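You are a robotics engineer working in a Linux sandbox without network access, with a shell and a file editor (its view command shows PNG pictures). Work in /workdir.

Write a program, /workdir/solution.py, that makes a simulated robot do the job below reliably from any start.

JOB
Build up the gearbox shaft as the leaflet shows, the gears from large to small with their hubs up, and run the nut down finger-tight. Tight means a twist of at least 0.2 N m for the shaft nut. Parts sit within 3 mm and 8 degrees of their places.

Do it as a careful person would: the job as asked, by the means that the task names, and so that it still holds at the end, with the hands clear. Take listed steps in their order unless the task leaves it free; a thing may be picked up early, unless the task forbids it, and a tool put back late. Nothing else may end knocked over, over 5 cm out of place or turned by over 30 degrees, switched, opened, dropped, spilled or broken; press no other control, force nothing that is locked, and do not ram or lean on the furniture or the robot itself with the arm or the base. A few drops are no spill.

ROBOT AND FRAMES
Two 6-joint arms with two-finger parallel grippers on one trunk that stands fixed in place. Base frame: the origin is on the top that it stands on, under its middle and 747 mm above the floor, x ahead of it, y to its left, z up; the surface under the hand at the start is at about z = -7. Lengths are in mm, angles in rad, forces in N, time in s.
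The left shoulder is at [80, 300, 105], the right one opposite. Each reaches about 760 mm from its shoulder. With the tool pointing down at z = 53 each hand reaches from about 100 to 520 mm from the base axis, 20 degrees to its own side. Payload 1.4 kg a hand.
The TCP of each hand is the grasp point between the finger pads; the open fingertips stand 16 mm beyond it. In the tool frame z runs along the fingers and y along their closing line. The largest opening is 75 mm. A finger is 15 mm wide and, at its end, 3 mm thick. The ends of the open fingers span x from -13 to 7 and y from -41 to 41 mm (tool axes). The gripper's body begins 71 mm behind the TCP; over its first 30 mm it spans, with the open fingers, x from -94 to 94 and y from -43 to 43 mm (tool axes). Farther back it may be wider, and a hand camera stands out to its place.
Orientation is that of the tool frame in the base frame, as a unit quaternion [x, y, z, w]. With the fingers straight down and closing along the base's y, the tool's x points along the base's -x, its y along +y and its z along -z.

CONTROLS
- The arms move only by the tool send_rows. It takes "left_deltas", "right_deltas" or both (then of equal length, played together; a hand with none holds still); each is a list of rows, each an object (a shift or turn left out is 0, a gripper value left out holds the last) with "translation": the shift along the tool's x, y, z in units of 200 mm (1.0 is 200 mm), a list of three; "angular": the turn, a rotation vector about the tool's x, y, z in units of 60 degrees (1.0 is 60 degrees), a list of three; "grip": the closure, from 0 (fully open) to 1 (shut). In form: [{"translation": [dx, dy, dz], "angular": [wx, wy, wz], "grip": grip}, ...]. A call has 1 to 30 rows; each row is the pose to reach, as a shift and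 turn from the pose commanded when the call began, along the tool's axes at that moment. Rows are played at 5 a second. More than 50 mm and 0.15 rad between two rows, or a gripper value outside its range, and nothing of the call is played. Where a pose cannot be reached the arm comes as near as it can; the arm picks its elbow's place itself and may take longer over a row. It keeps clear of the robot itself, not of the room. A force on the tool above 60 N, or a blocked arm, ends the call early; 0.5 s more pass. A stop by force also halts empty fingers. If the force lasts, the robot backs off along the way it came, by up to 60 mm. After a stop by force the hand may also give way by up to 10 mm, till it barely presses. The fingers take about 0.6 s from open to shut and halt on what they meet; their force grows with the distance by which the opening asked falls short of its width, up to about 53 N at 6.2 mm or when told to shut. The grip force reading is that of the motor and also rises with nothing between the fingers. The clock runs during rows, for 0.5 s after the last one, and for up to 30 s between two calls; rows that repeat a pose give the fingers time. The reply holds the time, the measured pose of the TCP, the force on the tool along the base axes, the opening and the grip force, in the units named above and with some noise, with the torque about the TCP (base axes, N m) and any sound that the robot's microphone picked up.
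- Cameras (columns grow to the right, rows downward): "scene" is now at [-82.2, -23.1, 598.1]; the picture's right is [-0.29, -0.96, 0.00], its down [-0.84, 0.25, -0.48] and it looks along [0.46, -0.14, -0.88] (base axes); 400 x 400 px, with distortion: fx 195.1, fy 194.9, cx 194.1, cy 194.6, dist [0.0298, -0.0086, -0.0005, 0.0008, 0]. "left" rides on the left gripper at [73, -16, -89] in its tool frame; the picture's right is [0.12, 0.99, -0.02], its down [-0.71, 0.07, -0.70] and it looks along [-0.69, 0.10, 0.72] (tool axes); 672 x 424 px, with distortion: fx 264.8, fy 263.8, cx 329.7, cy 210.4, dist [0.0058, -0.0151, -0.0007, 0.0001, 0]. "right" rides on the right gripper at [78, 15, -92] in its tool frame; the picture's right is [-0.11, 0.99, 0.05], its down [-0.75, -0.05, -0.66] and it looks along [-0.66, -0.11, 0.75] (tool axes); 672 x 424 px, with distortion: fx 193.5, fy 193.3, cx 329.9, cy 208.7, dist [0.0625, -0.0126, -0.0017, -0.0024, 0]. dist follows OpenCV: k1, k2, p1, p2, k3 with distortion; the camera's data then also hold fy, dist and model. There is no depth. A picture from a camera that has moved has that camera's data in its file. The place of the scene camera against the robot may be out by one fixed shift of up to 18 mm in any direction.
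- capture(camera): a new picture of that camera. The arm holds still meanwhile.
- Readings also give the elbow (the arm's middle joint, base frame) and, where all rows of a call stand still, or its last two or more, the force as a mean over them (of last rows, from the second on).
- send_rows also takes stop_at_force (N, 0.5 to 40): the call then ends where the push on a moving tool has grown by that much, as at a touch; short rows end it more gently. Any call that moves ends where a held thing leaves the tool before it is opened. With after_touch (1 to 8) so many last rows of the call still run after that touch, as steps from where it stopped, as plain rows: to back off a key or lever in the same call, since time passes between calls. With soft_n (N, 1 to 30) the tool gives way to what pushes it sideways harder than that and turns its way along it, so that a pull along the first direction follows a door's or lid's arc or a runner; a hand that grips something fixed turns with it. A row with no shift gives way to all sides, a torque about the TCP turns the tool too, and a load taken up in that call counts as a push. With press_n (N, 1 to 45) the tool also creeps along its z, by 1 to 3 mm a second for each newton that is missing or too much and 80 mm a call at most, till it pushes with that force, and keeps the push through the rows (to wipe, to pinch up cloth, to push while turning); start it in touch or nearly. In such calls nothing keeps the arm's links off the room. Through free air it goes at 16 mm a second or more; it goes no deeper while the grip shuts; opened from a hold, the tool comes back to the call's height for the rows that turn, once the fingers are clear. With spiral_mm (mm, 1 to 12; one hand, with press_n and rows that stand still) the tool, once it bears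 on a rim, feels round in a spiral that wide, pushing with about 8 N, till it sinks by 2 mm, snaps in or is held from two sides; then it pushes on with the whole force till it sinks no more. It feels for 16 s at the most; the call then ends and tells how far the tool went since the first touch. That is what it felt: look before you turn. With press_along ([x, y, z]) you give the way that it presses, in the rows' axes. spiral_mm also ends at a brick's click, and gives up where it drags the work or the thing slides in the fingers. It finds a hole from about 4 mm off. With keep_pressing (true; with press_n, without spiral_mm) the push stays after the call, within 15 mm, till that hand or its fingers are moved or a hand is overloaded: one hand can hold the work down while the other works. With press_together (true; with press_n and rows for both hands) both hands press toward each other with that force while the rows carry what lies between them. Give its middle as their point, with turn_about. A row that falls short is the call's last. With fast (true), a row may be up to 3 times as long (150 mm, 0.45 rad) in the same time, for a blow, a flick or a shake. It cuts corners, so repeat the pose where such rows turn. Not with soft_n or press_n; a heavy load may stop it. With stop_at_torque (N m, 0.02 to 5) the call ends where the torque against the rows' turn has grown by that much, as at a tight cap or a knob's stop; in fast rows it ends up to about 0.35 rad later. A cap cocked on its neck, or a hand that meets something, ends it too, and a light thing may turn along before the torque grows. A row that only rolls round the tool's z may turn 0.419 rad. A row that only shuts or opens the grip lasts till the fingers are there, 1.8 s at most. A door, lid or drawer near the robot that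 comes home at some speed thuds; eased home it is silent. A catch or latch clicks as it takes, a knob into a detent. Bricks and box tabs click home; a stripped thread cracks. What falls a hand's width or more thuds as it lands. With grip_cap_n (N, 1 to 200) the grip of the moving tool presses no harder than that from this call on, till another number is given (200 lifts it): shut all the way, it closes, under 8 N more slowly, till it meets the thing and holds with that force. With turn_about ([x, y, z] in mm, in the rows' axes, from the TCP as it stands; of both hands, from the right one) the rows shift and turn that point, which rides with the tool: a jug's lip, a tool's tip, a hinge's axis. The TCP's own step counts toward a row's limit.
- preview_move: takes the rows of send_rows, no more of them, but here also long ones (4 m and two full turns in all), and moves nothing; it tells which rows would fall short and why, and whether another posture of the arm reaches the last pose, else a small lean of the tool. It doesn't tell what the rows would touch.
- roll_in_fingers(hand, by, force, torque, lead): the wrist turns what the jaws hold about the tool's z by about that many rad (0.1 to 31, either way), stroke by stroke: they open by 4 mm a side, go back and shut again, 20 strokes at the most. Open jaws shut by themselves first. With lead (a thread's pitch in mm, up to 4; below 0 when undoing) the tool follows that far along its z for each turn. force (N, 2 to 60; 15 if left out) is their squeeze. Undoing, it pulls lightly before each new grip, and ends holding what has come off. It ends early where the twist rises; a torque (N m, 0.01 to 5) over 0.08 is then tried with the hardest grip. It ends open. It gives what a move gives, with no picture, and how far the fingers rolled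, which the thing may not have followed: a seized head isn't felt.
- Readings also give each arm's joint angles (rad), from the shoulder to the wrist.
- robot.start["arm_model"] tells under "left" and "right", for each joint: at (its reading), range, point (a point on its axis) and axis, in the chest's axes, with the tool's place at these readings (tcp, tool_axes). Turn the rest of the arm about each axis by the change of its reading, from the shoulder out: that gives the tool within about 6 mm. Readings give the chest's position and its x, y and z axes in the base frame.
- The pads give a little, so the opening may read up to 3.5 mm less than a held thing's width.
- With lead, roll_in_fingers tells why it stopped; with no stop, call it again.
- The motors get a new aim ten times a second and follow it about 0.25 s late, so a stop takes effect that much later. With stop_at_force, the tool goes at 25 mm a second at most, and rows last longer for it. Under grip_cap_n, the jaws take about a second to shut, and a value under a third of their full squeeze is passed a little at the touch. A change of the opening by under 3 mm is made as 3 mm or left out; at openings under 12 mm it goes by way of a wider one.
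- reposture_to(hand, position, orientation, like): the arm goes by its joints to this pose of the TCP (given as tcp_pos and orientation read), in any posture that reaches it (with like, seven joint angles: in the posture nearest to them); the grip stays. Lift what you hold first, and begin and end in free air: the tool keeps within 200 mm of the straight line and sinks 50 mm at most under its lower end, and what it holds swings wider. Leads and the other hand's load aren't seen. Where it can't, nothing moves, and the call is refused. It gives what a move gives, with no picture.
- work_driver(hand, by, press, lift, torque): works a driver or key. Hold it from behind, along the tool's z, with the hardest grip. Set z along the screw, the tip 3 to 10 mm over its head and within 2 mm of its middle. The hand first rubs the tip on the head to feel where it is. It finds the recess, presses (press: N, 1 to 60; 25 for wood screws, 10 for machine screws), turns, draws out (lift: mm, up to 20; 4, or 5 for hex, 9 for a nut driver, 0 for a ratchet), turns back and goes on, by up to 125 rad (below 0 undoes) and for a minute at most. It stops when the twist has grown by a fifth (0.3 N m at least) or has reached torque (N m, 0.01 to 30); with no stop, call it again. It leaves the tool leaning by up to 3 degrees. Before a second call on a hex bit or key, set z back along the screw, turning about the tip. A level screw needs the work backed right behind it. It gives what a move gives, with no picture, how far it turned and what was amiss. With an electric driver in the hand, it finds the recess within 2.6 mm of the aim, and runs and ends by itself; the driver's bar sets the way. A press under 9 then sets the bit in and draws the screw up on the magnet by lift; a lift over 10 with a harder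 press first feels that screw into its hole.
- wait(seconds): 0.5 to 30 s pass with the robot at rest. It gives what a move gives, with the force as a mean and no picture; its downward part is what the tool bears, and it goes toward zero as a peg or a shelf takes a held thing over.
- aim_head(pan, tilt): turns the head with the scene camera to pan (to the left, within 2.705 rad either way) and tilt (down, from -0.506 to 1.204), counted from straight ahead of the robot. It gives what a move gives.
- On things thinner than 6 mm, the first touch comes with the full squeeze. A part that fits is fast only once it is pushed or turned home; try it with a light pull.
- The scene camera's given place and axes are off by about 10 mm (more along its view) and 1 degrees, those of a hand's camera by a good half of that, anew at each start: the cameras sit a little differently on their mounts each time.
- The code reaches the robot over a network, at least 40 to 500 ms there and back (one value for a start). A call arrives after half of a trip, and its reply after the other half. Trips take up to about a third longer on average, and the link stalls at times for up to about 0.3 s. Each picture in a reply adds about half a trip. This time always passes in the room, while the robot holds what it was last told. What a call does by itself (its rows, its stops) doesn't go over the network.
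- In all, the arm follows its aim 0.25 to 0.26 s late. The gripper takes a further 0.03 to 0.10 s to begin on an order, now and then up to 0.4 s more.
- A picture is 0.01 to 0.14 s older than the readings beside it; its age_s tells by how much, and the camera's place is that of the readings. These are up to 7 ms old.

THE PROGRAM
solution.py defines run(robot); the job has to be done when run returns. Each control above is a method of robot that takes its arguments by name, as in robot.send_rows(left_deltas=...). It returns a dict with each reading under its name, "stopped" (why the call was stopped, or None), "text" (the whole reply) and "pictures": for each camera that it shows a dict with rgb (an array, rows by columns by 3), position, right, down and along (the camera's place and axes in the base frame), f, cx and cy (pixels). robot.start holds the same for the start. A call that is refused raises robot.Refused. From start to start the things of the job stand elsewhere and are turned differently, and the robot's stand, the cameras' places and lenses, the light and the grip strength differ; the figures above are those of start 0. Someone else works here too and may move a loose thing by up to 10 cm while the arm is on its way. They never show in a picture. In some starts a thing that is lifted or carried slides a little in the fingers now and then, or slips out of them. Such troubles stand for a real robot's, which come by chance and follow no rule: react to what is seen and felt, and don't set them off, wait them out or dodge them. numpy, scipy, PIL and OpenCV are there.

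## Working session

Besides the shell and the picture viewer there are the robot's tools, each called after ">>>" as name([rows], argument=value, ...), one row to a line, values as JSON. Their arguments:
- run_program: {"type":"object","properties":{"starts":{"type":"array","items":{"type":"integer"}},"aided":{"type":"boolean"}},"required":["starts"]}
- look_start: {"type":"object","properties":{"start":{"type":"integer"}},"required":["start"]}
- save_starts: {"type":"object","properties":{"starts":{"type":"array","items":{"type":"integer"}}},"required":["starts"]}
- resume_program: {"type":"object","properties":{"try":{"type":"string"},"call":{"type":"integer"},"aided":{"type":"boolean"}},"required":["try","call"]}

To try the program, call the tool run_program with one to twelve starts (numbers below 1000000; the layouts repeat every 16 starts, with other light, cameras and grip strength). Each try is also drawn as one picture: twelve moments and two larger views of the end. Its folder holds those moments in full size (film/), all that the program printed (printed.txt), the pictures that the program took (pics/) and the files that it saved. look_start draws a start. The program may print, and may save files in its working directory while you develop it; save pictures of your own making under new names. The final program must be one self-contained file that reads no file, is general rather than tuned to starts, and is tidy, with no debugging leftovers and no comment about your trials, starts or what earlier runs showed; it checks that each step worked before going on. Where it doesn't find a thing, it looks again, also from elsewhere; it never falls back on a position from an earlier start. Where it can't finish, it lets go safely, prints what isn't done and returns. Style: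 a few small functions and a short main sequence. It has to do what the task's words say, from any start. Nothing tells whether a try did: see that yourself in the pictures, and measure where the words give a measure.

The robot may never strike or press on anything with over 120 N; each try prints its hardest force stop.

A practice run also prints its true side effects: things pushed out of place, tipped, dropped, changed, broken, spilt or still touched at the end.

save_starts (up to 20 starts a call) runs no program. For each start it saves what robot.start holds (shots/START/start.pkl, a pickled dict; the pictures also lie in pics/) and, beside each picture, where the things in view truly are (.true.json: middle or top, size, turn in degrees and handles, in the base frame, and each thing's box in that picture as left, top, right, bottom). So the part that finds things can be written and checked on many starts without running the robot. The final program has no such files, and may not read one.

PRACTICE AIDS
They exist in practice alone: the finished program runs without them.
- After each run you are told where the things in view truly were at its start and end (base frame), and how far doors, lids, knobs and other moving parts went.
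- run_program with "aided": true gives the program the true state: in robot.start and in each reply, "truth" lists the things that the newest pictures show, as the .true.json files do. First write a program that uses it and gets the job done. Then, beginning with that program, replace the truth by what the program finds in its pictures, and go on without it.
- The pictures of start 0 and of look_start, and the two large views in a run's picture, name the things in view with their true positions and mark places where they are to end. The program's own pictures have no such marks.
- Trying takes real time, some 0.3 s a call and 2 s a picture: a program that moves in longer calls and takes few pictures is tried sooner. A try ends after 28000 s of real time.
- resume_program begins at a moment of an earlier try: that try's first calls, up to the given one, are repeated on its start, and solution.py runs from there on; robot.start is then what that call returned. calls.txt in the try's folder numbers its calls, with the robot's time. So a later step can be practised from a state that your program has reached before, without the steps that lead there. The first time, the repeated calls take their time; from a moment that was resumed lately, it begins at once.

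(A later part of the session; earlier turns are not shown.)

```bash
cd /workdir && ls . src dev runs && cat dev/mk.sh && cat src/a_base.py
```

```text
.:
__pycache__
dev
pics
runs
shots
solution.py
src
start0

dev:
an3.py
c.py
cal2.py
cent10.pkl
common.py
e10.py
e11.py
e2.py
e3.py
e4.py
e5.py
e6.py
e7.py
e8.py
e9.py
fitm.py
grid0.png
grid1.png
grid2.png
grid3.png
kin.py
lib0.py
mk.sh
mont.py
n.sh
o.png
off.py
ortho0.py
pos21.pkl
poses10.pkl
sfm.py
sfm2.py
t.py
t2.py
t3.py
t4.py
tab.py
v.py

runs:
002_start1
003_start2
004_start2
005_start18
006_start18
007_start2
008_start2
009_start2
010_start2
011_start2
012_start2
013_start2
014_start2
015_start2
016_start2
017_start2
018_start2
019_start2
020_start2
021_start0
021_start1
021_start10
021_start13
021_start14
021_start15
021_start3
021_start4
021_start5
021_start6
021_start7
021_start9

src:
a_base.py
b_calib.py
c_parts.py
d_find.py
z_dev.py
#!/bin/bash
cd /workdir
{ for f in src/[a-y]_*.py "$@" src/z_dev.py; do cat $f; echo; echo; done; } > solution.py
python3 -m py_compile solution.py && wc -l solution.py
"""Builds up the gearbox shaft in the leaflet's order and runs the nut down."""
import itertools

import cv2
import numpy as np
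from scipy import ndimage
from scipy.spatial.transform import Rotation

DEG = np.pi / 180
UP = np.array([0.0, 0.0, 1.0])
RANDOM = np.random.default_rng(0)
JOINTS = [0, 1, 3, 4, 5, 6]                                   # the readings that are real joints
LAG = np.array([0.35, 0.8, 0.8, 0.68, 0.72, 0.72]) * DEG      # friction stops a joint this short
STIFFNESS = np.array([80, 80, 80, 10, 10, 10])                # N m per rad of each joint's servo
ERRORS = {                                                    # what calibrate() finds, and its usual size
    "zero": np.array([1, 1, 1.5, 3, 3, 3]) * DEG, "play": np.full(1, 0.2 * DEG), "drag": np.full(6, 0.15 * DEG),
    "flex": np.array([0.1, 0.4]) * DEG, "foot": np.full(3, 4.0), "lean": np.full(2, 0.7 * DEG),
    "eye": np.full(3, 4.0), "squint": np.full(3, 0.6 * DEG)}
FINGER = np.array([(0, 1, 11, 5), (-2, 3, 0, 8), (-6, 6, -15, 12), (-4, 10, -35, 12), (-22, 10, -35, 13),
                   *[(x, 11, -57, 14) for x in range(-84, 0, 20)]])       # balls in the tool's frame
BODY = np.array([*[(x, y, -78, 17) for x in (-8, -32, -56, -82) for y in (-28, 0, 28)],
                 *[(-44, 0, z, 32) for z in (-105, -135, -165)], (-82, 0, -98, 18)])


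class Trouble(Exception):
    """A step did not work."""


# ---------------------------------------------------------------- geometry

def rot(vector):
    return cv2.Rodrigues(np.asarray(vector, float))[0]


def rotvec(matrix):
    return Rotation.from_matrix(matrix).as_rotvec()


def axes(*columns):
    return Rotation.from_matrix(np.array(columns).T).as_matrix()


def facing(yaw, lean):
    """Tool axes with the fingers down, then leaning by `lean` toward the heading `yaw`."""
    return rot([0, 0, yaw]) @ rot([0, -lean, 0]) @ np.diag([-1.0, 1.0, -1.0])


def wrap(angle, period=2 * np.pi):
    return (angle + period / 2) % period - period / 2


def norm(v):
    return np.linalg.norm(v, axis=-1)


def to_segment(points, a, b):
    a, b = np.asarray(a, float), np.asarray(b, float)
    t = np.clip((points - a) @ (b - a) / ((b - a) @ (b - a)), 0, 1)
    return norm(points - a - t[:, None] * (b - a))


def newton_step(residuals, x):
    """One Gauss-Newton step toward the least sum of squares."""
    now = residuals(x)
    slopes = np.array([(residuals(x + nudge) - now) / 1e-4 for nudge in np.eye(len(x)) * 1e-4])
    return x - np.linalg.solve(slopes @ slopes.T, slopes @ now)


# ---------------------------------------------------------------- arms

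class Room:
    """What the arms have to keep clear of."""

    def __init__(self):
        self.table = -5.0       # height of the top, measured by calibrate()
        self.back = 455.0       # x up to which the top is free of leaflets
        self.side = 440.0       # |y| up to which it is free of walls
        self.posts = {"mast": (0, 0, 40, 700), "mast foot": (0, 0, 62, 50),       # x, y, radius and top
                      "left foot": (60, 300, 48, 130), "right foot": (60, -300, 48, 130)}

    def gap(self, points, radii, floor):
        height = points[:, 2] - self.table
        posts = np.array(list(self.posts.values()))[:, None]
        aside, above = norm(points[:, :2] - posts[..., :2]) - posts[..., 2], points[:, 2] - posts[..., 3]
        gaps = [height - floor, (self.back + 0.36 * height - points[:, 0]) * 0.94, self.side - np.abs(points[:, 1]),
                *np.hypot(np.maximum(aside, 0), np.maximum(above, 0)) + np.minimum(np.maximum(aside, above), 0)]
        return (np.min(gaps, 0) - radii).min()


class Arm:
    """One arm, driven joint by joint so that friction and sag can be made up for."""

    def __init__(self, robot, side, room):
        self.robot, self.side, self.room = robot, side, room
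        model, chest = robot.start["arm_model"][side], np.round(robot.start["chest position"])
        self.axes = np.array(model["axis"])[JOINTS]
        self.axes /= norm(self.axes)[:, None]
        self.points = np.array(model["point"])[JOINTS] + chest
        self.home, self.limits = np.array(model["at"])[JOINTS], np.array(model["range"])[JOINTS]
        self.tcp, self.tool = model["tcp"] + chest, axes(*model["tool_axes"])
        self.errors = {name: 0 * size for name, size in ERRORS.items()}
        self.mass = 0.0                 # of what the hand holds, in kg
        self.sag = np.zeros(6)          # what the load adds to the command
        self.sense = np.ones(6)         # the way each joint last moved
        self.read(robot.start)
        picture, (tcp, tool) = robot.start["pictures"][side], self.chain(self.q)[:2]
        self.mount = (tool.T @ (picture["position"] - tcp), tool.T @ axes(picture["right"], picture["down"], picture["along"]))
        self.anchor()

    def chain(self, q):
        """TCP, tool axes, Jacobian and joint places at these angles."""
        turn, shift, directions, places = np.eye(3), np.zeros(3), [], []
        for axis, point, angle in zip(self.axes, self.points, q - self.home):
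            directions.append(turn @ axis)
            places.append(turn @ point + shift)
            turn = turn @ rot(axis * angle)
            shift = places[-1] - turn @ point
        tcp, places, directions = turn @ self.tcp + shift, np.array(places), np.array(directions)
        return tcp, turn @ self.tool, np.hstack([np.cross(directions, tcp - places), directions]).T, places

    def invert(self, tcp, tool, q):
        for _ in range(30):
            at, turned, jacobian, _ = self.chain(q)
            miss = np.r_[tcp - at, rotvec(tool @ turned.T)]
            if norm(miss[:3]) < 0.005 and norm(miss[3:]) < 2e-5:
                return q
            step = np.linalg.lstsq(jacobian, miss, rcond=None)[0]
            q = q + step * min(1, 0.4 / np.abs(step).max())
        return None

    def deviation(self, q, sense):
        """True joint angles less their readings: zero errors, flex and play under the weight."""
        tcp, tool, jacobian, places = self.chain(q)
        weights = ((1, 1.2, (places[1] + places[2]) / 2), (2, 0.9, (places[2] + places[3]) / 2),
                   (3, 0.45, (places[3] + places[4]) / 2), (4, 0.35, places[5]),
                   (5, 0.7, tcp + tool @ (-35, 0, -95)), (5, self.mass, tcp))
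        torque = np.zeros(6)
        for link, mass, at in weights:
            lever = (at - places)[:link + 1].T * 9.81e-3 * mass
            torque[:link + 1] += lever[0] * jacobian[4, :link + 1] - lever[1] * jacobian[3, :link + 1]
        e = self.errors
        return e["zero"] + np.repeat(e["flex"], 3) * torque + e["play"] * np.tanh(torque / 0.08) - e["drag"] * sense

    def pose(self, q=None, sense=None):
        """Where the tool truly is at these readings."""
        q = self.q if q is None else q
        tcp, tool = self.chain(q + self.deviation(q, self.sense if sense is None else sense))[:2]
        lean = rot([*self.errors["lean"], 0])
        return self.points[0] + self.errors["foot"] + lean @ (tcp - self.points[0]), lean @ tool

    def camera(self, tcp, tool):
        return tcp + tool @ (self.mount[0] + self.errors["eye"]), tool @ rot(self.errors["squint"]) @ self.mount[1]

    def heading(self, point):
        return np.arctan2(point[1] - self.points[0, 1], point[0] - self.points[0, 0])

    def slack(self, q):
        """How far the nearest joint is from its end, or the elbow from stretched."""
        return min((q - self.limits[:, 0]).min(), (self.limits[:, 1] - q).min(), q[2] - 0.4)

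    def solve(self, tcp, tool, near=None):
        """The readings at which the tool truly has this pose, or None."""
        if near is None:
            swing = self.heading(tcp)
            roll = wrap(np.arctan2(-tool[0, 1], tool[1, 1]) - swing)
            near = self.home + np.r_[swing * self.axes[0, 2], 0, 0, 0, 0, roll * self.axes[5, 2]]
        lean = rot([*self.errors["lean"], 0])
        q = self.invert(self.points[0] + (tcp - self.points[0] - self.errors["foot"]) @ lean, lean.T @ tool, near)
        if q is None:
            return None
        q = q - self.deviation(q - self.errors["zero"], self.sense)
        return q if self.slack(q) > 0.035 else None

    def balls(self, q, load, width):
        """Balls that cover the hand, its load, the wrist and the forearm."""
        tcp, tool = self.pose(q)
        places = self.chain(q + self.errors["zero"])[3]
        finger = FINGER + (0, width / 2, 0, 0)
        camera = np.r_[self.mount[0] - 11 * self.mount[1][:, 2], 20]
        hand = np.vstack([finger, finger * (1, -1, 1, 1), BODY, np.linspace((0, 0, -114, 9), camera, 5)])
        rim = [tcp + (load * np.cos(a), load * np.sin(a), -20 * (load > 0)) for a in np.arange(12) * np.pi / 6]
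        points = np.vstack([tcp + hand[:, :3] @ tool.T, rim, places[3:], (places[2] + 2 * places[3]) / 3])
        return points, np.r_[hand[:, 3], [4] * 12, 42, 35, 40, 35], places

    def gap(self, q, floor=24.0, load=0.0, width=None):
        """Least distance to the room, to the own upper arm and to where the other arm parks."""
        points, radii, places = self.balls(q, load, width or self.width)
        own = (to_segment(points[:-4], places[1], places[2]) - radii[:-4] - 36).min()
        other = (points[:, 1] * np.sign(self.points[0, 1]) + 230 - radii).min()
        return min(own, other, self.room.gap(points, radii, floor))

    def read(self, reply):
        self.reply = reply
        q = np.array(reply[self.side + "_joint angles"])[JOINTS]
        tcp, _, jacobian, _ = self.chain(q)
        shift = jacobian[:3]
        self.q = q + shift.T @ np.linalg.solve(shift @ shift.T + 150 ** 2 * np.eye(3), reply[self.side + "_tcp_pos"] - tcp)
        self.width = reply[self.side + "_width"]

    def anchor(self):
        """Commands the pose that the arm has, so that the command is known."""
        tcp, tool = self.chain(self.q + self.sag)[:2]
        self.command = self.q + self.sag
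        self.read(self.robot.reposture_to(
            hand=self.side, position=tcp.tolist(), orientation=Rotation.from_matrix(tool).as_quat().tolist(),
            like=np.insert(self.command, 2, 0).tolist()))

    def play(self, commands, width=None, **options):
        """Sends joint commands as rows; `width` is the opening asked of the fingers."""
        commands = np.clip(commands, self.limits[:, 0] + 0.004, self.limits[:, 1] - 0.004)
        commands = [q for a, b in zip([self.command, *commands], commands) for q in self.between(a, b, 45, 0.135)]
        for first in range(0, len(commands), 30):
            origin, frame = self.chain(self.command)[:2]
            rows = []
            for q in commands[first:first + 30]:
                tcp, tool = self.chain(q)[:2]
                rows.append({"translation": (frame.T @ (tcp - origin) / 200).tolist(),
                             "angular": (rotvec(frame.T @ tool) / (60 * DEG)).tolist()})
                if width is not None:
                    rows[-1]["grip"] = float(np.clip(1 - width / 75, 0, 1))
            self.read(self.robot.send_rows(**{self.side + "_deltas": rows}, **options))
            self.command = q
            if self.reply["stopped"] or "out of reach" in self.reply["text"]:
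                why = self.reply["stopped"] or "out of reach"
                self.anchor()
                raise Trouble(f"the {self.side} arm stopped: {why}")

    def follow(self, path, rest=3, width=None, **options):
        """Runs through joint readings, each joint commanded ahead by its friction."""
        commands, last = [], self.q
        for q in path:
            moved = np.abs(q - last) > 0.1 * DEG
            self.sense, last = np.where(moved, np.sign(q - last), self.sense), np.where(moved, q, last)
            commands.append(q + self.sag + LAG * self.sense)
        self.play(commands + commands[-1:] * rest, width, **options)

    def between(self, a, b, step=30.0, turn=0.1):
        probes = [self.chain(a + (b - a) * t)[:2] for t in np.linspace(0, 1, 5)]
        need = max(max(norm(p[0] - o[0]) / step, norm(rotvec(p[1].T @ o[1])) / turn)
                   for o, p in zip(probes, probes[1:]))
        return list(np.linspace(a, b, int(4 * need) + 2)[1:])

    def line(self, tcp, tool=None, step=10.0, start=None):
        """Joint readings along a straight move of the tool."""
        q = self.q if start is None else start
        origin, frame = self.pose(q)
        turn = np.zeros(3) if tool is None else rotvec(tool @ frame.T)
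        count = int(max(norm(tcp - origin) / step, norm(turn) / 0.08)) + 1
        path = []
        for t in np.arange(1, count + 1) / count:
            q = self.solve(origin + (tcp - origin) * t, rot(turn * t) @ frame, q)
            if q is None:
                raise Trouble(f"the {self.side} arm cannot reach that far")
            path.append(q)
        return path

    def route(self, goal, load=0.0):
        """Corners of a path through free air, or None. It may be tight only near its ends."""
        ends = [(self.chain(q)[0], self.gap(q, load=load) - 2) for q in (self.q, goal)]

        def clear(q):
            tcp = self.chain(q)[0]
            return self.gap(q, load=load) >= min(18, *(gap + 0.1 * norm(tcp - end) for end, gap in ends))

        def free(a, b):
            return self.slack(b) > 0.03 and clear(b) and all(map(clear, self.between(a, b, 15.0, 0.15)))

        def exits(q):
            tucked = np.r_[q[0], -0.1, 1.4, 1.0, np.pi / 2, 0.0]
            ways = [q - [aside, *lift, 0, 0, 0] for aside in (0, -0.2, 0.2) for lift in ((0.2, 0), (0.4, 0.1), (0.1, 0.5), (0.4, -0.3))]
            return [q] + [way for way in ways + [np.r_[tucked[:3], q[3:]], tucked] if free(q, way)]

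        if free(self.q, goal):
            return [self.q, goal]
        for a, b in sorted(itertools.product(exits(self.q), exits(goal)),
                           key=lambda ab: norm(ab[0] - self.q) + norm(ab[1] - ab[0]) + norm(goal - ab[1])):
            if free(a, b):
                return [self.q, a, b, goal]
        return None

    def travel(self, goal, load=0.0, width=None):
        corners = self.route(goal, load)
        if corners is None:
            raise Trouble(f"no free way for the {self.side} arm")
        path = [q for a, b in zip(corners, corners[1:]) for q in self.between(a, b)]
        self.follow(path, width=width)

    def fingers(self, width, rows=4, **options):
        self.play([self.command] * rows, width, **options)

    def park(self):
        self.travel(np.r_[0.0, -0.1, 1.5, 1.1, np.pi / 2, 0.0])

    def look(self):
        return View(self.robot.capture(camera=self.side)["pictures"][self.side], self)


# ---------------------------------------------------------------- pictures

class View:
    """A picture with its camera; a hand camera is placed by its arm's calibration."""

    def __init__(self, picture, arm=None):
        self.rgb, self.arm = np.asarray(picture["rgb"], np.uint8), arm
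        self.focal = np.array([picture["f"], picture.get("fy", picture["f"])])
        self.middle = np.array([picture["cx"], picture["cy"]])
        self.dist = np.array(picture.get("dist", np.zeros(5)), float)
        self.eye = np.array(picture["position"], float)
        self.frame = axes(picture["right"], picture["down"], picture["along"])
        if arm:
            tool = self.frame @ arm.mount[1].T
            self.q = arm.invert(self.eye - tool @ arm.mount[0], tool, arm.q)
            self.sense, self.width = arm.sense, arm.width
            self.place()

    def place(self):
        self.tcp, self.tool = self.arm.pose(self.q, self.sense)
        self.eye, self.frame = self.arm.camera(self.tcp, self.tool)

    def project(self, points):
        local = (points - self.eye) @ self.frame
        depth = np.maximum(local[..., 2], 1e-3)
        x, y = local[..., 0] / depth, local[..., 1] / depth
        r2 = np.minimum(x * x + y * y, 3.2)
        k1, k2, p1, p2, k3 = self.dist
        gain = 1 + r2 * (k1 + r2 * (k2 + r2 * k3))
        cross = 2 * np.clip(p1 * y + p2 * x, -0.02, 0.02)
        return np.stack([x * (gain + cross) + p2 * r2, y * (gain + cross) + p1 * r2], -1) * self.focal + self.middle

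    def sample(self, image, points, border=cv2.BORDER_REPLICATE):
        """The image's values where a 2-D array of points appears."""
        pixels = np.clip(self.project(points), -9, 3000).astype(np.float32)
        return cv2.remap(image, pixels, None, cv2.INTER_LINEAR, borderMode=border)

    def unblocked(self, margin):
        """1 where the picture shows something other than the own hand."""
        mask = np.zeros(self.rgb.shape[:2], np.uint8)
        cv2.circle(mask, tuple(int(c) for c in self.middle), int(1.55 * self.focal[0]), 1, -1)
        finger = np.array([(5, 0, 15), (5, 3, 15), (-5, 0, 15), (-5, 3, 15), (13, 0, -68), (13, 20, -68),
                           (-56, 0, -68), (-56, 20, -68)]) + (0, self.width / 2, 0)
        body = np.array(list(itertools.product((8, -80), (-60, 60), (-68, -110))))
        for solid in (finger, finger * (1, -1, 1), body):
            cv2.fillConvexPoly(mask, cv2.convexHull(self.project(self.tcp + solid @ self.tool.T).astype(np.int32)), 0)
        return cv2.erode(mask, np.ones((2 * margin + 1,) * 2, np.uint8), borderValue=0).astype(np.float32)

    def colours(self, sigma):
        """Brightness and two hues, on a log scale."""
        mix = np.array([[0.4, 1.0, 0.6], [0.4, -1.0, 0.6], [0.2, 0.0, -1.2]], np.float32)
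        return np.log(blur(self.rgb.astype(np.float32), sigma) + 25) @ mix

    def grey(self, blur=0.6):
        return np.log(cv2.GaussianBlur(self.rgb.mean(2, dtype=np.float32), (0, 0), blur) + 12)


def table_grid(cell, z):
    """Points over the working area, rows along x and columns along y."""
    x, y = np.meshgrid(np.arange(0, 540, cell), np.arange(-560, 440, cell), indexing="ij")
    return np.stack([x, y, np.full(x.shape, z)], -1).astype(np.float32)


def blur(image, sigma):
    return cv2.GaussianBlur(image, (0, 0), sigma)
```

```bash
cd /workdir && cat src/b_calib.py src/c_parts.py
```

```text
# ---------------------------------------------------------------- survey and calibration

def greenness(rgb):
    r, g, b = np.moveaxis(np.log(rgb.astype(np.float32) + 8), -1, 0)
    over_red, over_blue = g - r, g - b
    return np.minimum(over_red - np.median(over_red), 3 * (over_blue - np.median(over_blue)) + 0.5)


def green_plates(rgb, grid):
    """Middles of the green plates in a top view."""
    cell = grid[1, 0, 0] - grid[0, 0, 0]
    mask = ndimage.binary_closing(greenness(rgb) > 0.22, iterations=int(5 / cell))
    labels, count = ndimage.label(ndimage.binary_opening(mask, iterations=int(5 / cell)))
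    patches = [grid[labels == k + 1][:, :2] for k in range(count)]
    return [patch for patch in patches if len(patch) * cell ** 2 > 1500]


def viewpoint(arm, target, distance):
    """A free posture from which the hand's camera sees the target beside the fingers, or None."""
    for _ in range(40):
        tool = facing(arm.heading(target) + RANDOM.uniform(-1.9, 1.9), RANDOM.uniform(-50, 20) * DEG)
        tool = tool @ rot([RANDOM.uniform(-25, 25) * DEG, 0, 0])
        sight = tool @ arm.mount[1] @ (0, -0.37, 0.93)
        if -sight[2] < np.cos(42 * DEG):
            continue
        q = arm.solve(target - sight * RANDOM.uniform(*distance) - tool @ arm.mount[0], tool)
        if q is not None and arm.slack(q) > 0.08 and arm.gap(q) > 25:
            return q
    return None


def coverage(arm, q, spots):
    """How well the hand's camera sees each spot from this posture, from 0 to 1."""
    eye, frame = arm.camera(*arm.pose(q))
    local, far = (spots - eye) @ frame, norm(spots - eye)
    x, y = np.abs(local[:, 0]) / np.maximum(local[:, 2], 1), local[:, 1] / np.maximum(local[:, 2], 1)
    inside = (x < 1.1) & (np.abs(y) < 0.7) & (y < x - 0.3) & (eye[2] - spots[:, 2] > 0.6 * far)
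    return inside * np.minimum(1, 230 / far) ** 2


def survey(arm, spots, count, distance=(190, 290)):
    """Pictures from varied postures that together show all the spots as often as they can."""
    todo, seen, views = [], np.zeros(len(spots)), []
    for _ in range(count):
        wanted = 0.6 ** seen
        targets = spots[RANDOM.choice(len(spots), 8, p=wanted / wanted.sum())]
        options = [q for q in (viewpoint(arm, target, distance) for target in targets) if q is not None]
        if options:
            todo.append(max(options, key=lambda q: coverage(arm, q, spots) @ wanted))
            seen += coverage(arm, todo[-1], spots)
    while todo:
        q = todo.pop(int(np.argmin([norm(q - arm.q) for q in todo])))
        try:
            arm.travel(q, width=4)
            views.append(arm.look())
        except Trouble:
            continue
    return views


def share(arm):
    """The spots of the table that this arm looks after."""
    spots = table_grid(25, arm.room.table + 10).reshape(-1, 3)
    x, y = spots[:, 0], spots[:, 1]
    free = np.all([norm(spots[:, :2] - post[:2]) > post[2] + 10 for post in Room().posts.values()], 0)
    return spots[free & (x > 20) & (x < 500) & (y > -490) & (y < 340) & (y * np.sign(arm.points[0, 1]) > -70)]


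def texture(view, grid, bare):
    """The fine pattern of the table as seen from above, and where it is valid."""
    grey = view.sample(view.grey(0.6 * (grid[1, 0, 0] - grid[0, 0, 0])), grid)
    valid = view.sample(view.unblocked(8 if bare else 20), grid, cv2.BORDER_CONSTANT) > 0.99
    valid &= view.eye[2] - grid[..., 2] > 0.5 * norm(grid - view.eye.astype(np.float32))
    fine = blur(grey, 1)
    if bare:
        edges = (np.abs(fine - blur(grey, 2.5)) > 0.035).astype(np.uint8)
        valid &= cv2.dilate(edges, np.ones((5, 5), np.uint8)) == 0
    valid = cv2.erode(valid.astype(np.uint8), np.ones((11, 11), np.uint8))
    return np.clip(fine - blur(grey, 4), -0.04, 0.04) * valid, cv2.blur(valid * 100, (33, 33)) > 80


def peak(scores, least):
    """Offset of a clear correlation peak from the middle, or None."""
    u, v = np.unravel_index(scores.argmax(), scores.shape)
    if scores[u, v] < least or min(u, v) == 0 or max(u, v) == len(scores) - 1:
        return None
    c = scores[u - 1:u + 2, v - 1:v + 2]
    mixed = (c[2, 2] + c[0, 0] - c[2, 0] - c[0, 2]) / 4
    bend = -np.array([[c[2, 1] + c[0, 1] - 2 * c[1, 1], mixed], [mixed, c[1, 2] + c[1, 0] - 2 * c[1, 1]]])
    if np.linalg.eigvalsh(bend)[0] < 0.025:
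        return None
    return np.array([u, v]) - len(scores) // 2 + np.linalg.solve(bend, [c[2, 1] - c[0, 1], c[1, 2] - c[1, 0]]) / 2


def match_texture(views, table, cell, reach, bare):
    """Spots of the table seen in two views: the views' numbers and the rays in their cameras."""
    grid = table_grid(cell, table)
    maps = [texture(view, grid, bare) for view in views]
    pairs, rays, half, rng = [], [], 16, np.random.default_rng(0)
    far = half + reach
    for a, b in itertools.product(*(range(far, n - far, 24 // cell) for n in grid.shape[:2])):
        seeing = rng.permutation([k for k, (_, valid) in enumerate(maps) if valid[a, b]])
        for i, j in [*zip(seeing, seeing[1:]), *zip(seeing, seeing[2:])]:
            shift = peak(cv2.matchTemplate(maps[j][0][a - far:a + far + 1, b - far:b + far + 1],
                                           maps[i][0][a - half:a + half + 1, b - half:b + half + 1],
                                           cv2.TM_CCOEFF_NORMED), 0.6)
            if shift is not None:
                pairs.append((i, j))
                rays.append([(grid[a, b] - views[i].eye) @ views[i].frame,
                             (grid[a, b] + np.r_[shift * cell, 0] - views[j].eye) @ views[j].frame])
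    return np.array(pairs), np.array(rays)


def calibrate(arms, views, room):
    """Finds the arms' errors and the table's height that make all views agree."""
    def misses(x):
        values = iter(x)
        for arm in arms:
            arm.errors = {name: size * [next(values) for _ in size] for name, size in ERRORS.items()}
        room.table = 15 * next(values) - 5
        for view in views:
            view.place()
        eyes = np.array([view.eye for view in views])[pairs]
        sights = np.einsum("nkij,nkj->nki", np.array([view.frame for view in views])[pairs], rays)
        lengths = (room.table - eyes[..., 2:]) / sights[..., 2:]
        spots = (eyes + sights * lengths)[..., :2]
        return (spots[:, 0] - spots[:, 1]) / lengths.mean(1)

    x = np.zeros(len(arms) * sum(map(len, ERRORS.values())) + 1)
    for cell, reach, bare, noise in ((2, 24, False, 4.0), (2, 8, False, 2.0), (1, 10, True, 1.0), (1, 4, True, 0.6)):
        pairs, rays = match_texture(views, room.table, cell, reach, bare)
        if len(pairs) < 60:
            raise Trouble("the pictures of the table do not overlap enough")
        for loose in (6, 2, 1):
            weights = 0.3 / np.hypot(noise * loose, norm(misses(x)))[:, None]
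            x = newton_step(lambda y: np.r_[(misses(y) * weights).ravel(), y], x)
        miss = np.median(norm(misses(x)))
        note("calib", len(pairs), miss, room.table)
    if miss > 1.2:
        raise Trouble("the pictures of the table do not agree")


# ---------------------------------------------------------------- parts and their outlines

BRIGHT, RED, YELLOW = 1, 2, 3


class Part:
    """A ring-shaped part. Bodies are (bore, radius, top) and marks (radius, height), from its underside.

    Shades are (hue, a radius at which it shows, a radius at which it doesn't)."""

    scale = 1.0     # of the whole kit, measured on the shaft

    def __init__(self, name, mass, bodies, marks=(), shades=(), splined=False, hexagon=False):
        self.name, self.mass, self.shades, self.splined, self.hexagon = name, mass, shades, splined, hexagon
        self.shape, self.marks = np.array(bodies, float), np.array(marks, float).reshape(-1, 2)
        self.place, self.spin = None, 0.0

    bodies = property(lambda self: self.shape * Part.scale)
    bore = property(lambda self: self.bodies[0, 0])
    radius = property(lambda self: self.bodies[:, 1].max())
    hub = property(lambda self: self.bodies[0, 1])
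    height = property(lambda self: self.bodies[0, 2])

    def edges(self):
        tops = [(self.bore, self.height), *self.bodies[:, 1:]]
        return np.array([*tops, *self.marks * Part.scale, (self.bore, 0), (self.radius, 0)])

    def rings(self):
        """The smooth circles that show from above."""
        return np.array([(self.bore, self.height), (self.hub, self.height), *self.marks * Part.scale])

    def stretch(self, angles):
        """The outline's distance from the axis at these angles, relative to the radius."""
        return 1 / np.cos(wrap(angles, 60 * DEG)) if self.hexagon else np.ones_like(angles)

    def hides(self, points, eye):
        """Which points (in the part's frame) the part itself hides from the eye."""
        toward = (eye - points) / norm(eye - points)[..., None]
        ray = points[..., None, :] + toward[..., None, :] * np.arange(1.0, 50.0)[:, None]
        out, up = norm(ray[..., :2]), ray[..., 2]
        wide = out / self.stretch(np.arctan2(ray[..., 1], ray[..., 0]))
        return np.any([(out > bore + 0.2) & (wide < radius - 0.2) & (up > 0.2) & (up < top - 0.2)
                       for bore, radius, top in self.bodies], axis=(0, -1))


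def gear(name, mass, root, web, splined):
    return Part(name, mass, [(9.4, 16.0, 18.8), (9.4, root, 8.4)], [(web, 8.4)],
                [(BRIGHT, 14, 6), (BRIGHT, 14, max(web - 3, 18))], splined)


def kit():
    """The parts in the order of the leaflet."""
    return [Part("large bearing", 0.12, [(9.6, 22.0, 12.9)], [(13.5, 13.0), (18.6, 13.0)], [(BRIGHT, 11, 15), (BRIGHT, 20, 15)]),
            gear("large gear", 0.37, 40.2, 36.2, False),
            gear("medium splined gear", 0.28, 34.5, 30.7, True),
            Part("brass sleeve", 0.14, [(9.4, 20.8, 15.1)], shades=[(YELLOW, 15, 28)], splined=True),
            gear("medium plain gear", 0.20, 28.8, 25.3, False),
            gear("small gear", 0.14, 23.1, 19.6, True),
            Part("black spacer", 0.03, [(9.5, 13.7, 13.1)], shades=[(BRIGHT, 24, 11)]),
            Part("small bearing", 0.08, [(9.6, 19.8, 11.1)], [(13.4, 11.2), (16.3, 11.2)], [(RED, 15, 11)]),
            Part("washer", 0.01, [(6.0, 13.2, 3.8)], shades=[(YELLOW, 10, 18)]),
            Part("nut", 0.01, [(6.0, 8.9, 10.3)], shades=[(YELLOW, 7, 16), (BRIGHT, 8, 3)], hexagon=True)]


AROUND = (np.arange(72) + 0.5) * 5 * DEG
SPOKES = np.stack([np.cos(AROUND), np.sin(AROUND), 0 * AROUND], -1)


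def frames_of(poses):
    """Axes for poses given as x, y, z, two tilts and the spin."""
    return (Rotation.from_rotvec(poses[..., 3:] * (1, 1, 0)) * Rotation.from_rotvec(poses[..., 3:] * UP)).as_matrix()


class Outline:
    """Tells how well a part's edges lie on the edges in a view, for poses near a guess."""

    def __init__(self, view, part, guess, width):
        edges = part.edges()
        radii = edges[:, :1] * np.where(edges[:, :1] > part.bore + 0.1, part.stretch(AROUND), 1)
        points = radii[..., None] * SPOKES + edges[:, 1, None, None] * UP
        frame = frames_of(guess)
        world = guess[:3] + points @ frame.T
        along = np.roll(view.project(world), 1, 1) - np.roll(view.project(world), -1, 1)
        length = norm(along)
        self.view, self.points = view, points
        self.across = (along[..., ::-1] * (1, -1) / length[..., None] * width).astype(np.float32)
        self.image = view.colours(max(0.4, 0.7 * width))
        seen = view.sample(view.unblocked(1), world, cv2.BORDER_CONSTANT) > 0.5
        seen &= ~part.hides(points, (view.eye - guess[:3]) @ frame)
        self.weights = seen * length / length.mean(1, keepdims=True) * np.where(edges[:, 1:] > 0, 1.0, 0.5)

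    def __call__(self, poses):
        world = poses[:, None, :3] + self.points.reshape(-1, 3) @ frames_of(poses).transpose(0, 2, 1)
        pixels, across = self.view.project(world).astype(np.float32), self.across.reshape(-1, 2)
        inner, outer = (cv2.remap(self.image, pixels + s * across, None, cv2.INTER_LINEAR,
                                  borderMode=cv2.BORDER_REPLICATE) for s in (1, -1))
        steps = inner - outer
        steps *= (self.weights.ravel() / np.sqrt(norm(steps) + 0.05))[..., None]
        return norm(steps.reshape(len(poses), -1, 6, 3).sum(2)).sum(1)


def climb(score, start, steps, rounds):
    """The best parameters near a start, by shrinking clouds of trials."""
    rng, best = np.random.default_rng(0), np.array(start, float)
    for size in np.geomspace(1, 0.2, rounds):
        trials = best + rng.normal(size=(120, len(best))) * steps * size * rng.uniform(0.2, 1, (120, 1))
        trials[0] = best
        order = np.argsort(-score(trials))
        finals = np.array([trials[order[0]], trials[order[:5]].mean(0)])
        best = finals[score(finals).argmax()]
    return best


def fit(part, views, guess, doubt, widths=(2.0, 0.8), basis=np.eye(6)):
    """The part's pose that best fits the views, and the mean edge contrast there.

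    `doubt` is how far the guess may be out along each column of `basis`."""
    guess, doubt, offset = np.array(guess, float), np.array(doubt, float), np.zeros(6)
    for width in widths:
        outlines = [Outline(view, part, guess + basis @ offset, width) for view in views]
        total = sum(outline.weights.sum() for outline in outlines) + 10

        def contrast(offsets):
            return sum(outline(guess + offsets @ basis.T) for outline in outlines) / total

        steps = doubt if width == widths[0] else np.minimum(doubt, [1, 1, 1, 0.03, 0.03, 0.06])
        offset = climb(lambda x: contrast(x) * (1 - 0.01 * ((x / (doubt + 1e-9)) ** 2).sum(1)), offset, steps, 8)
    return guess + basis @ offset, contrast(offset[None])[0]
```

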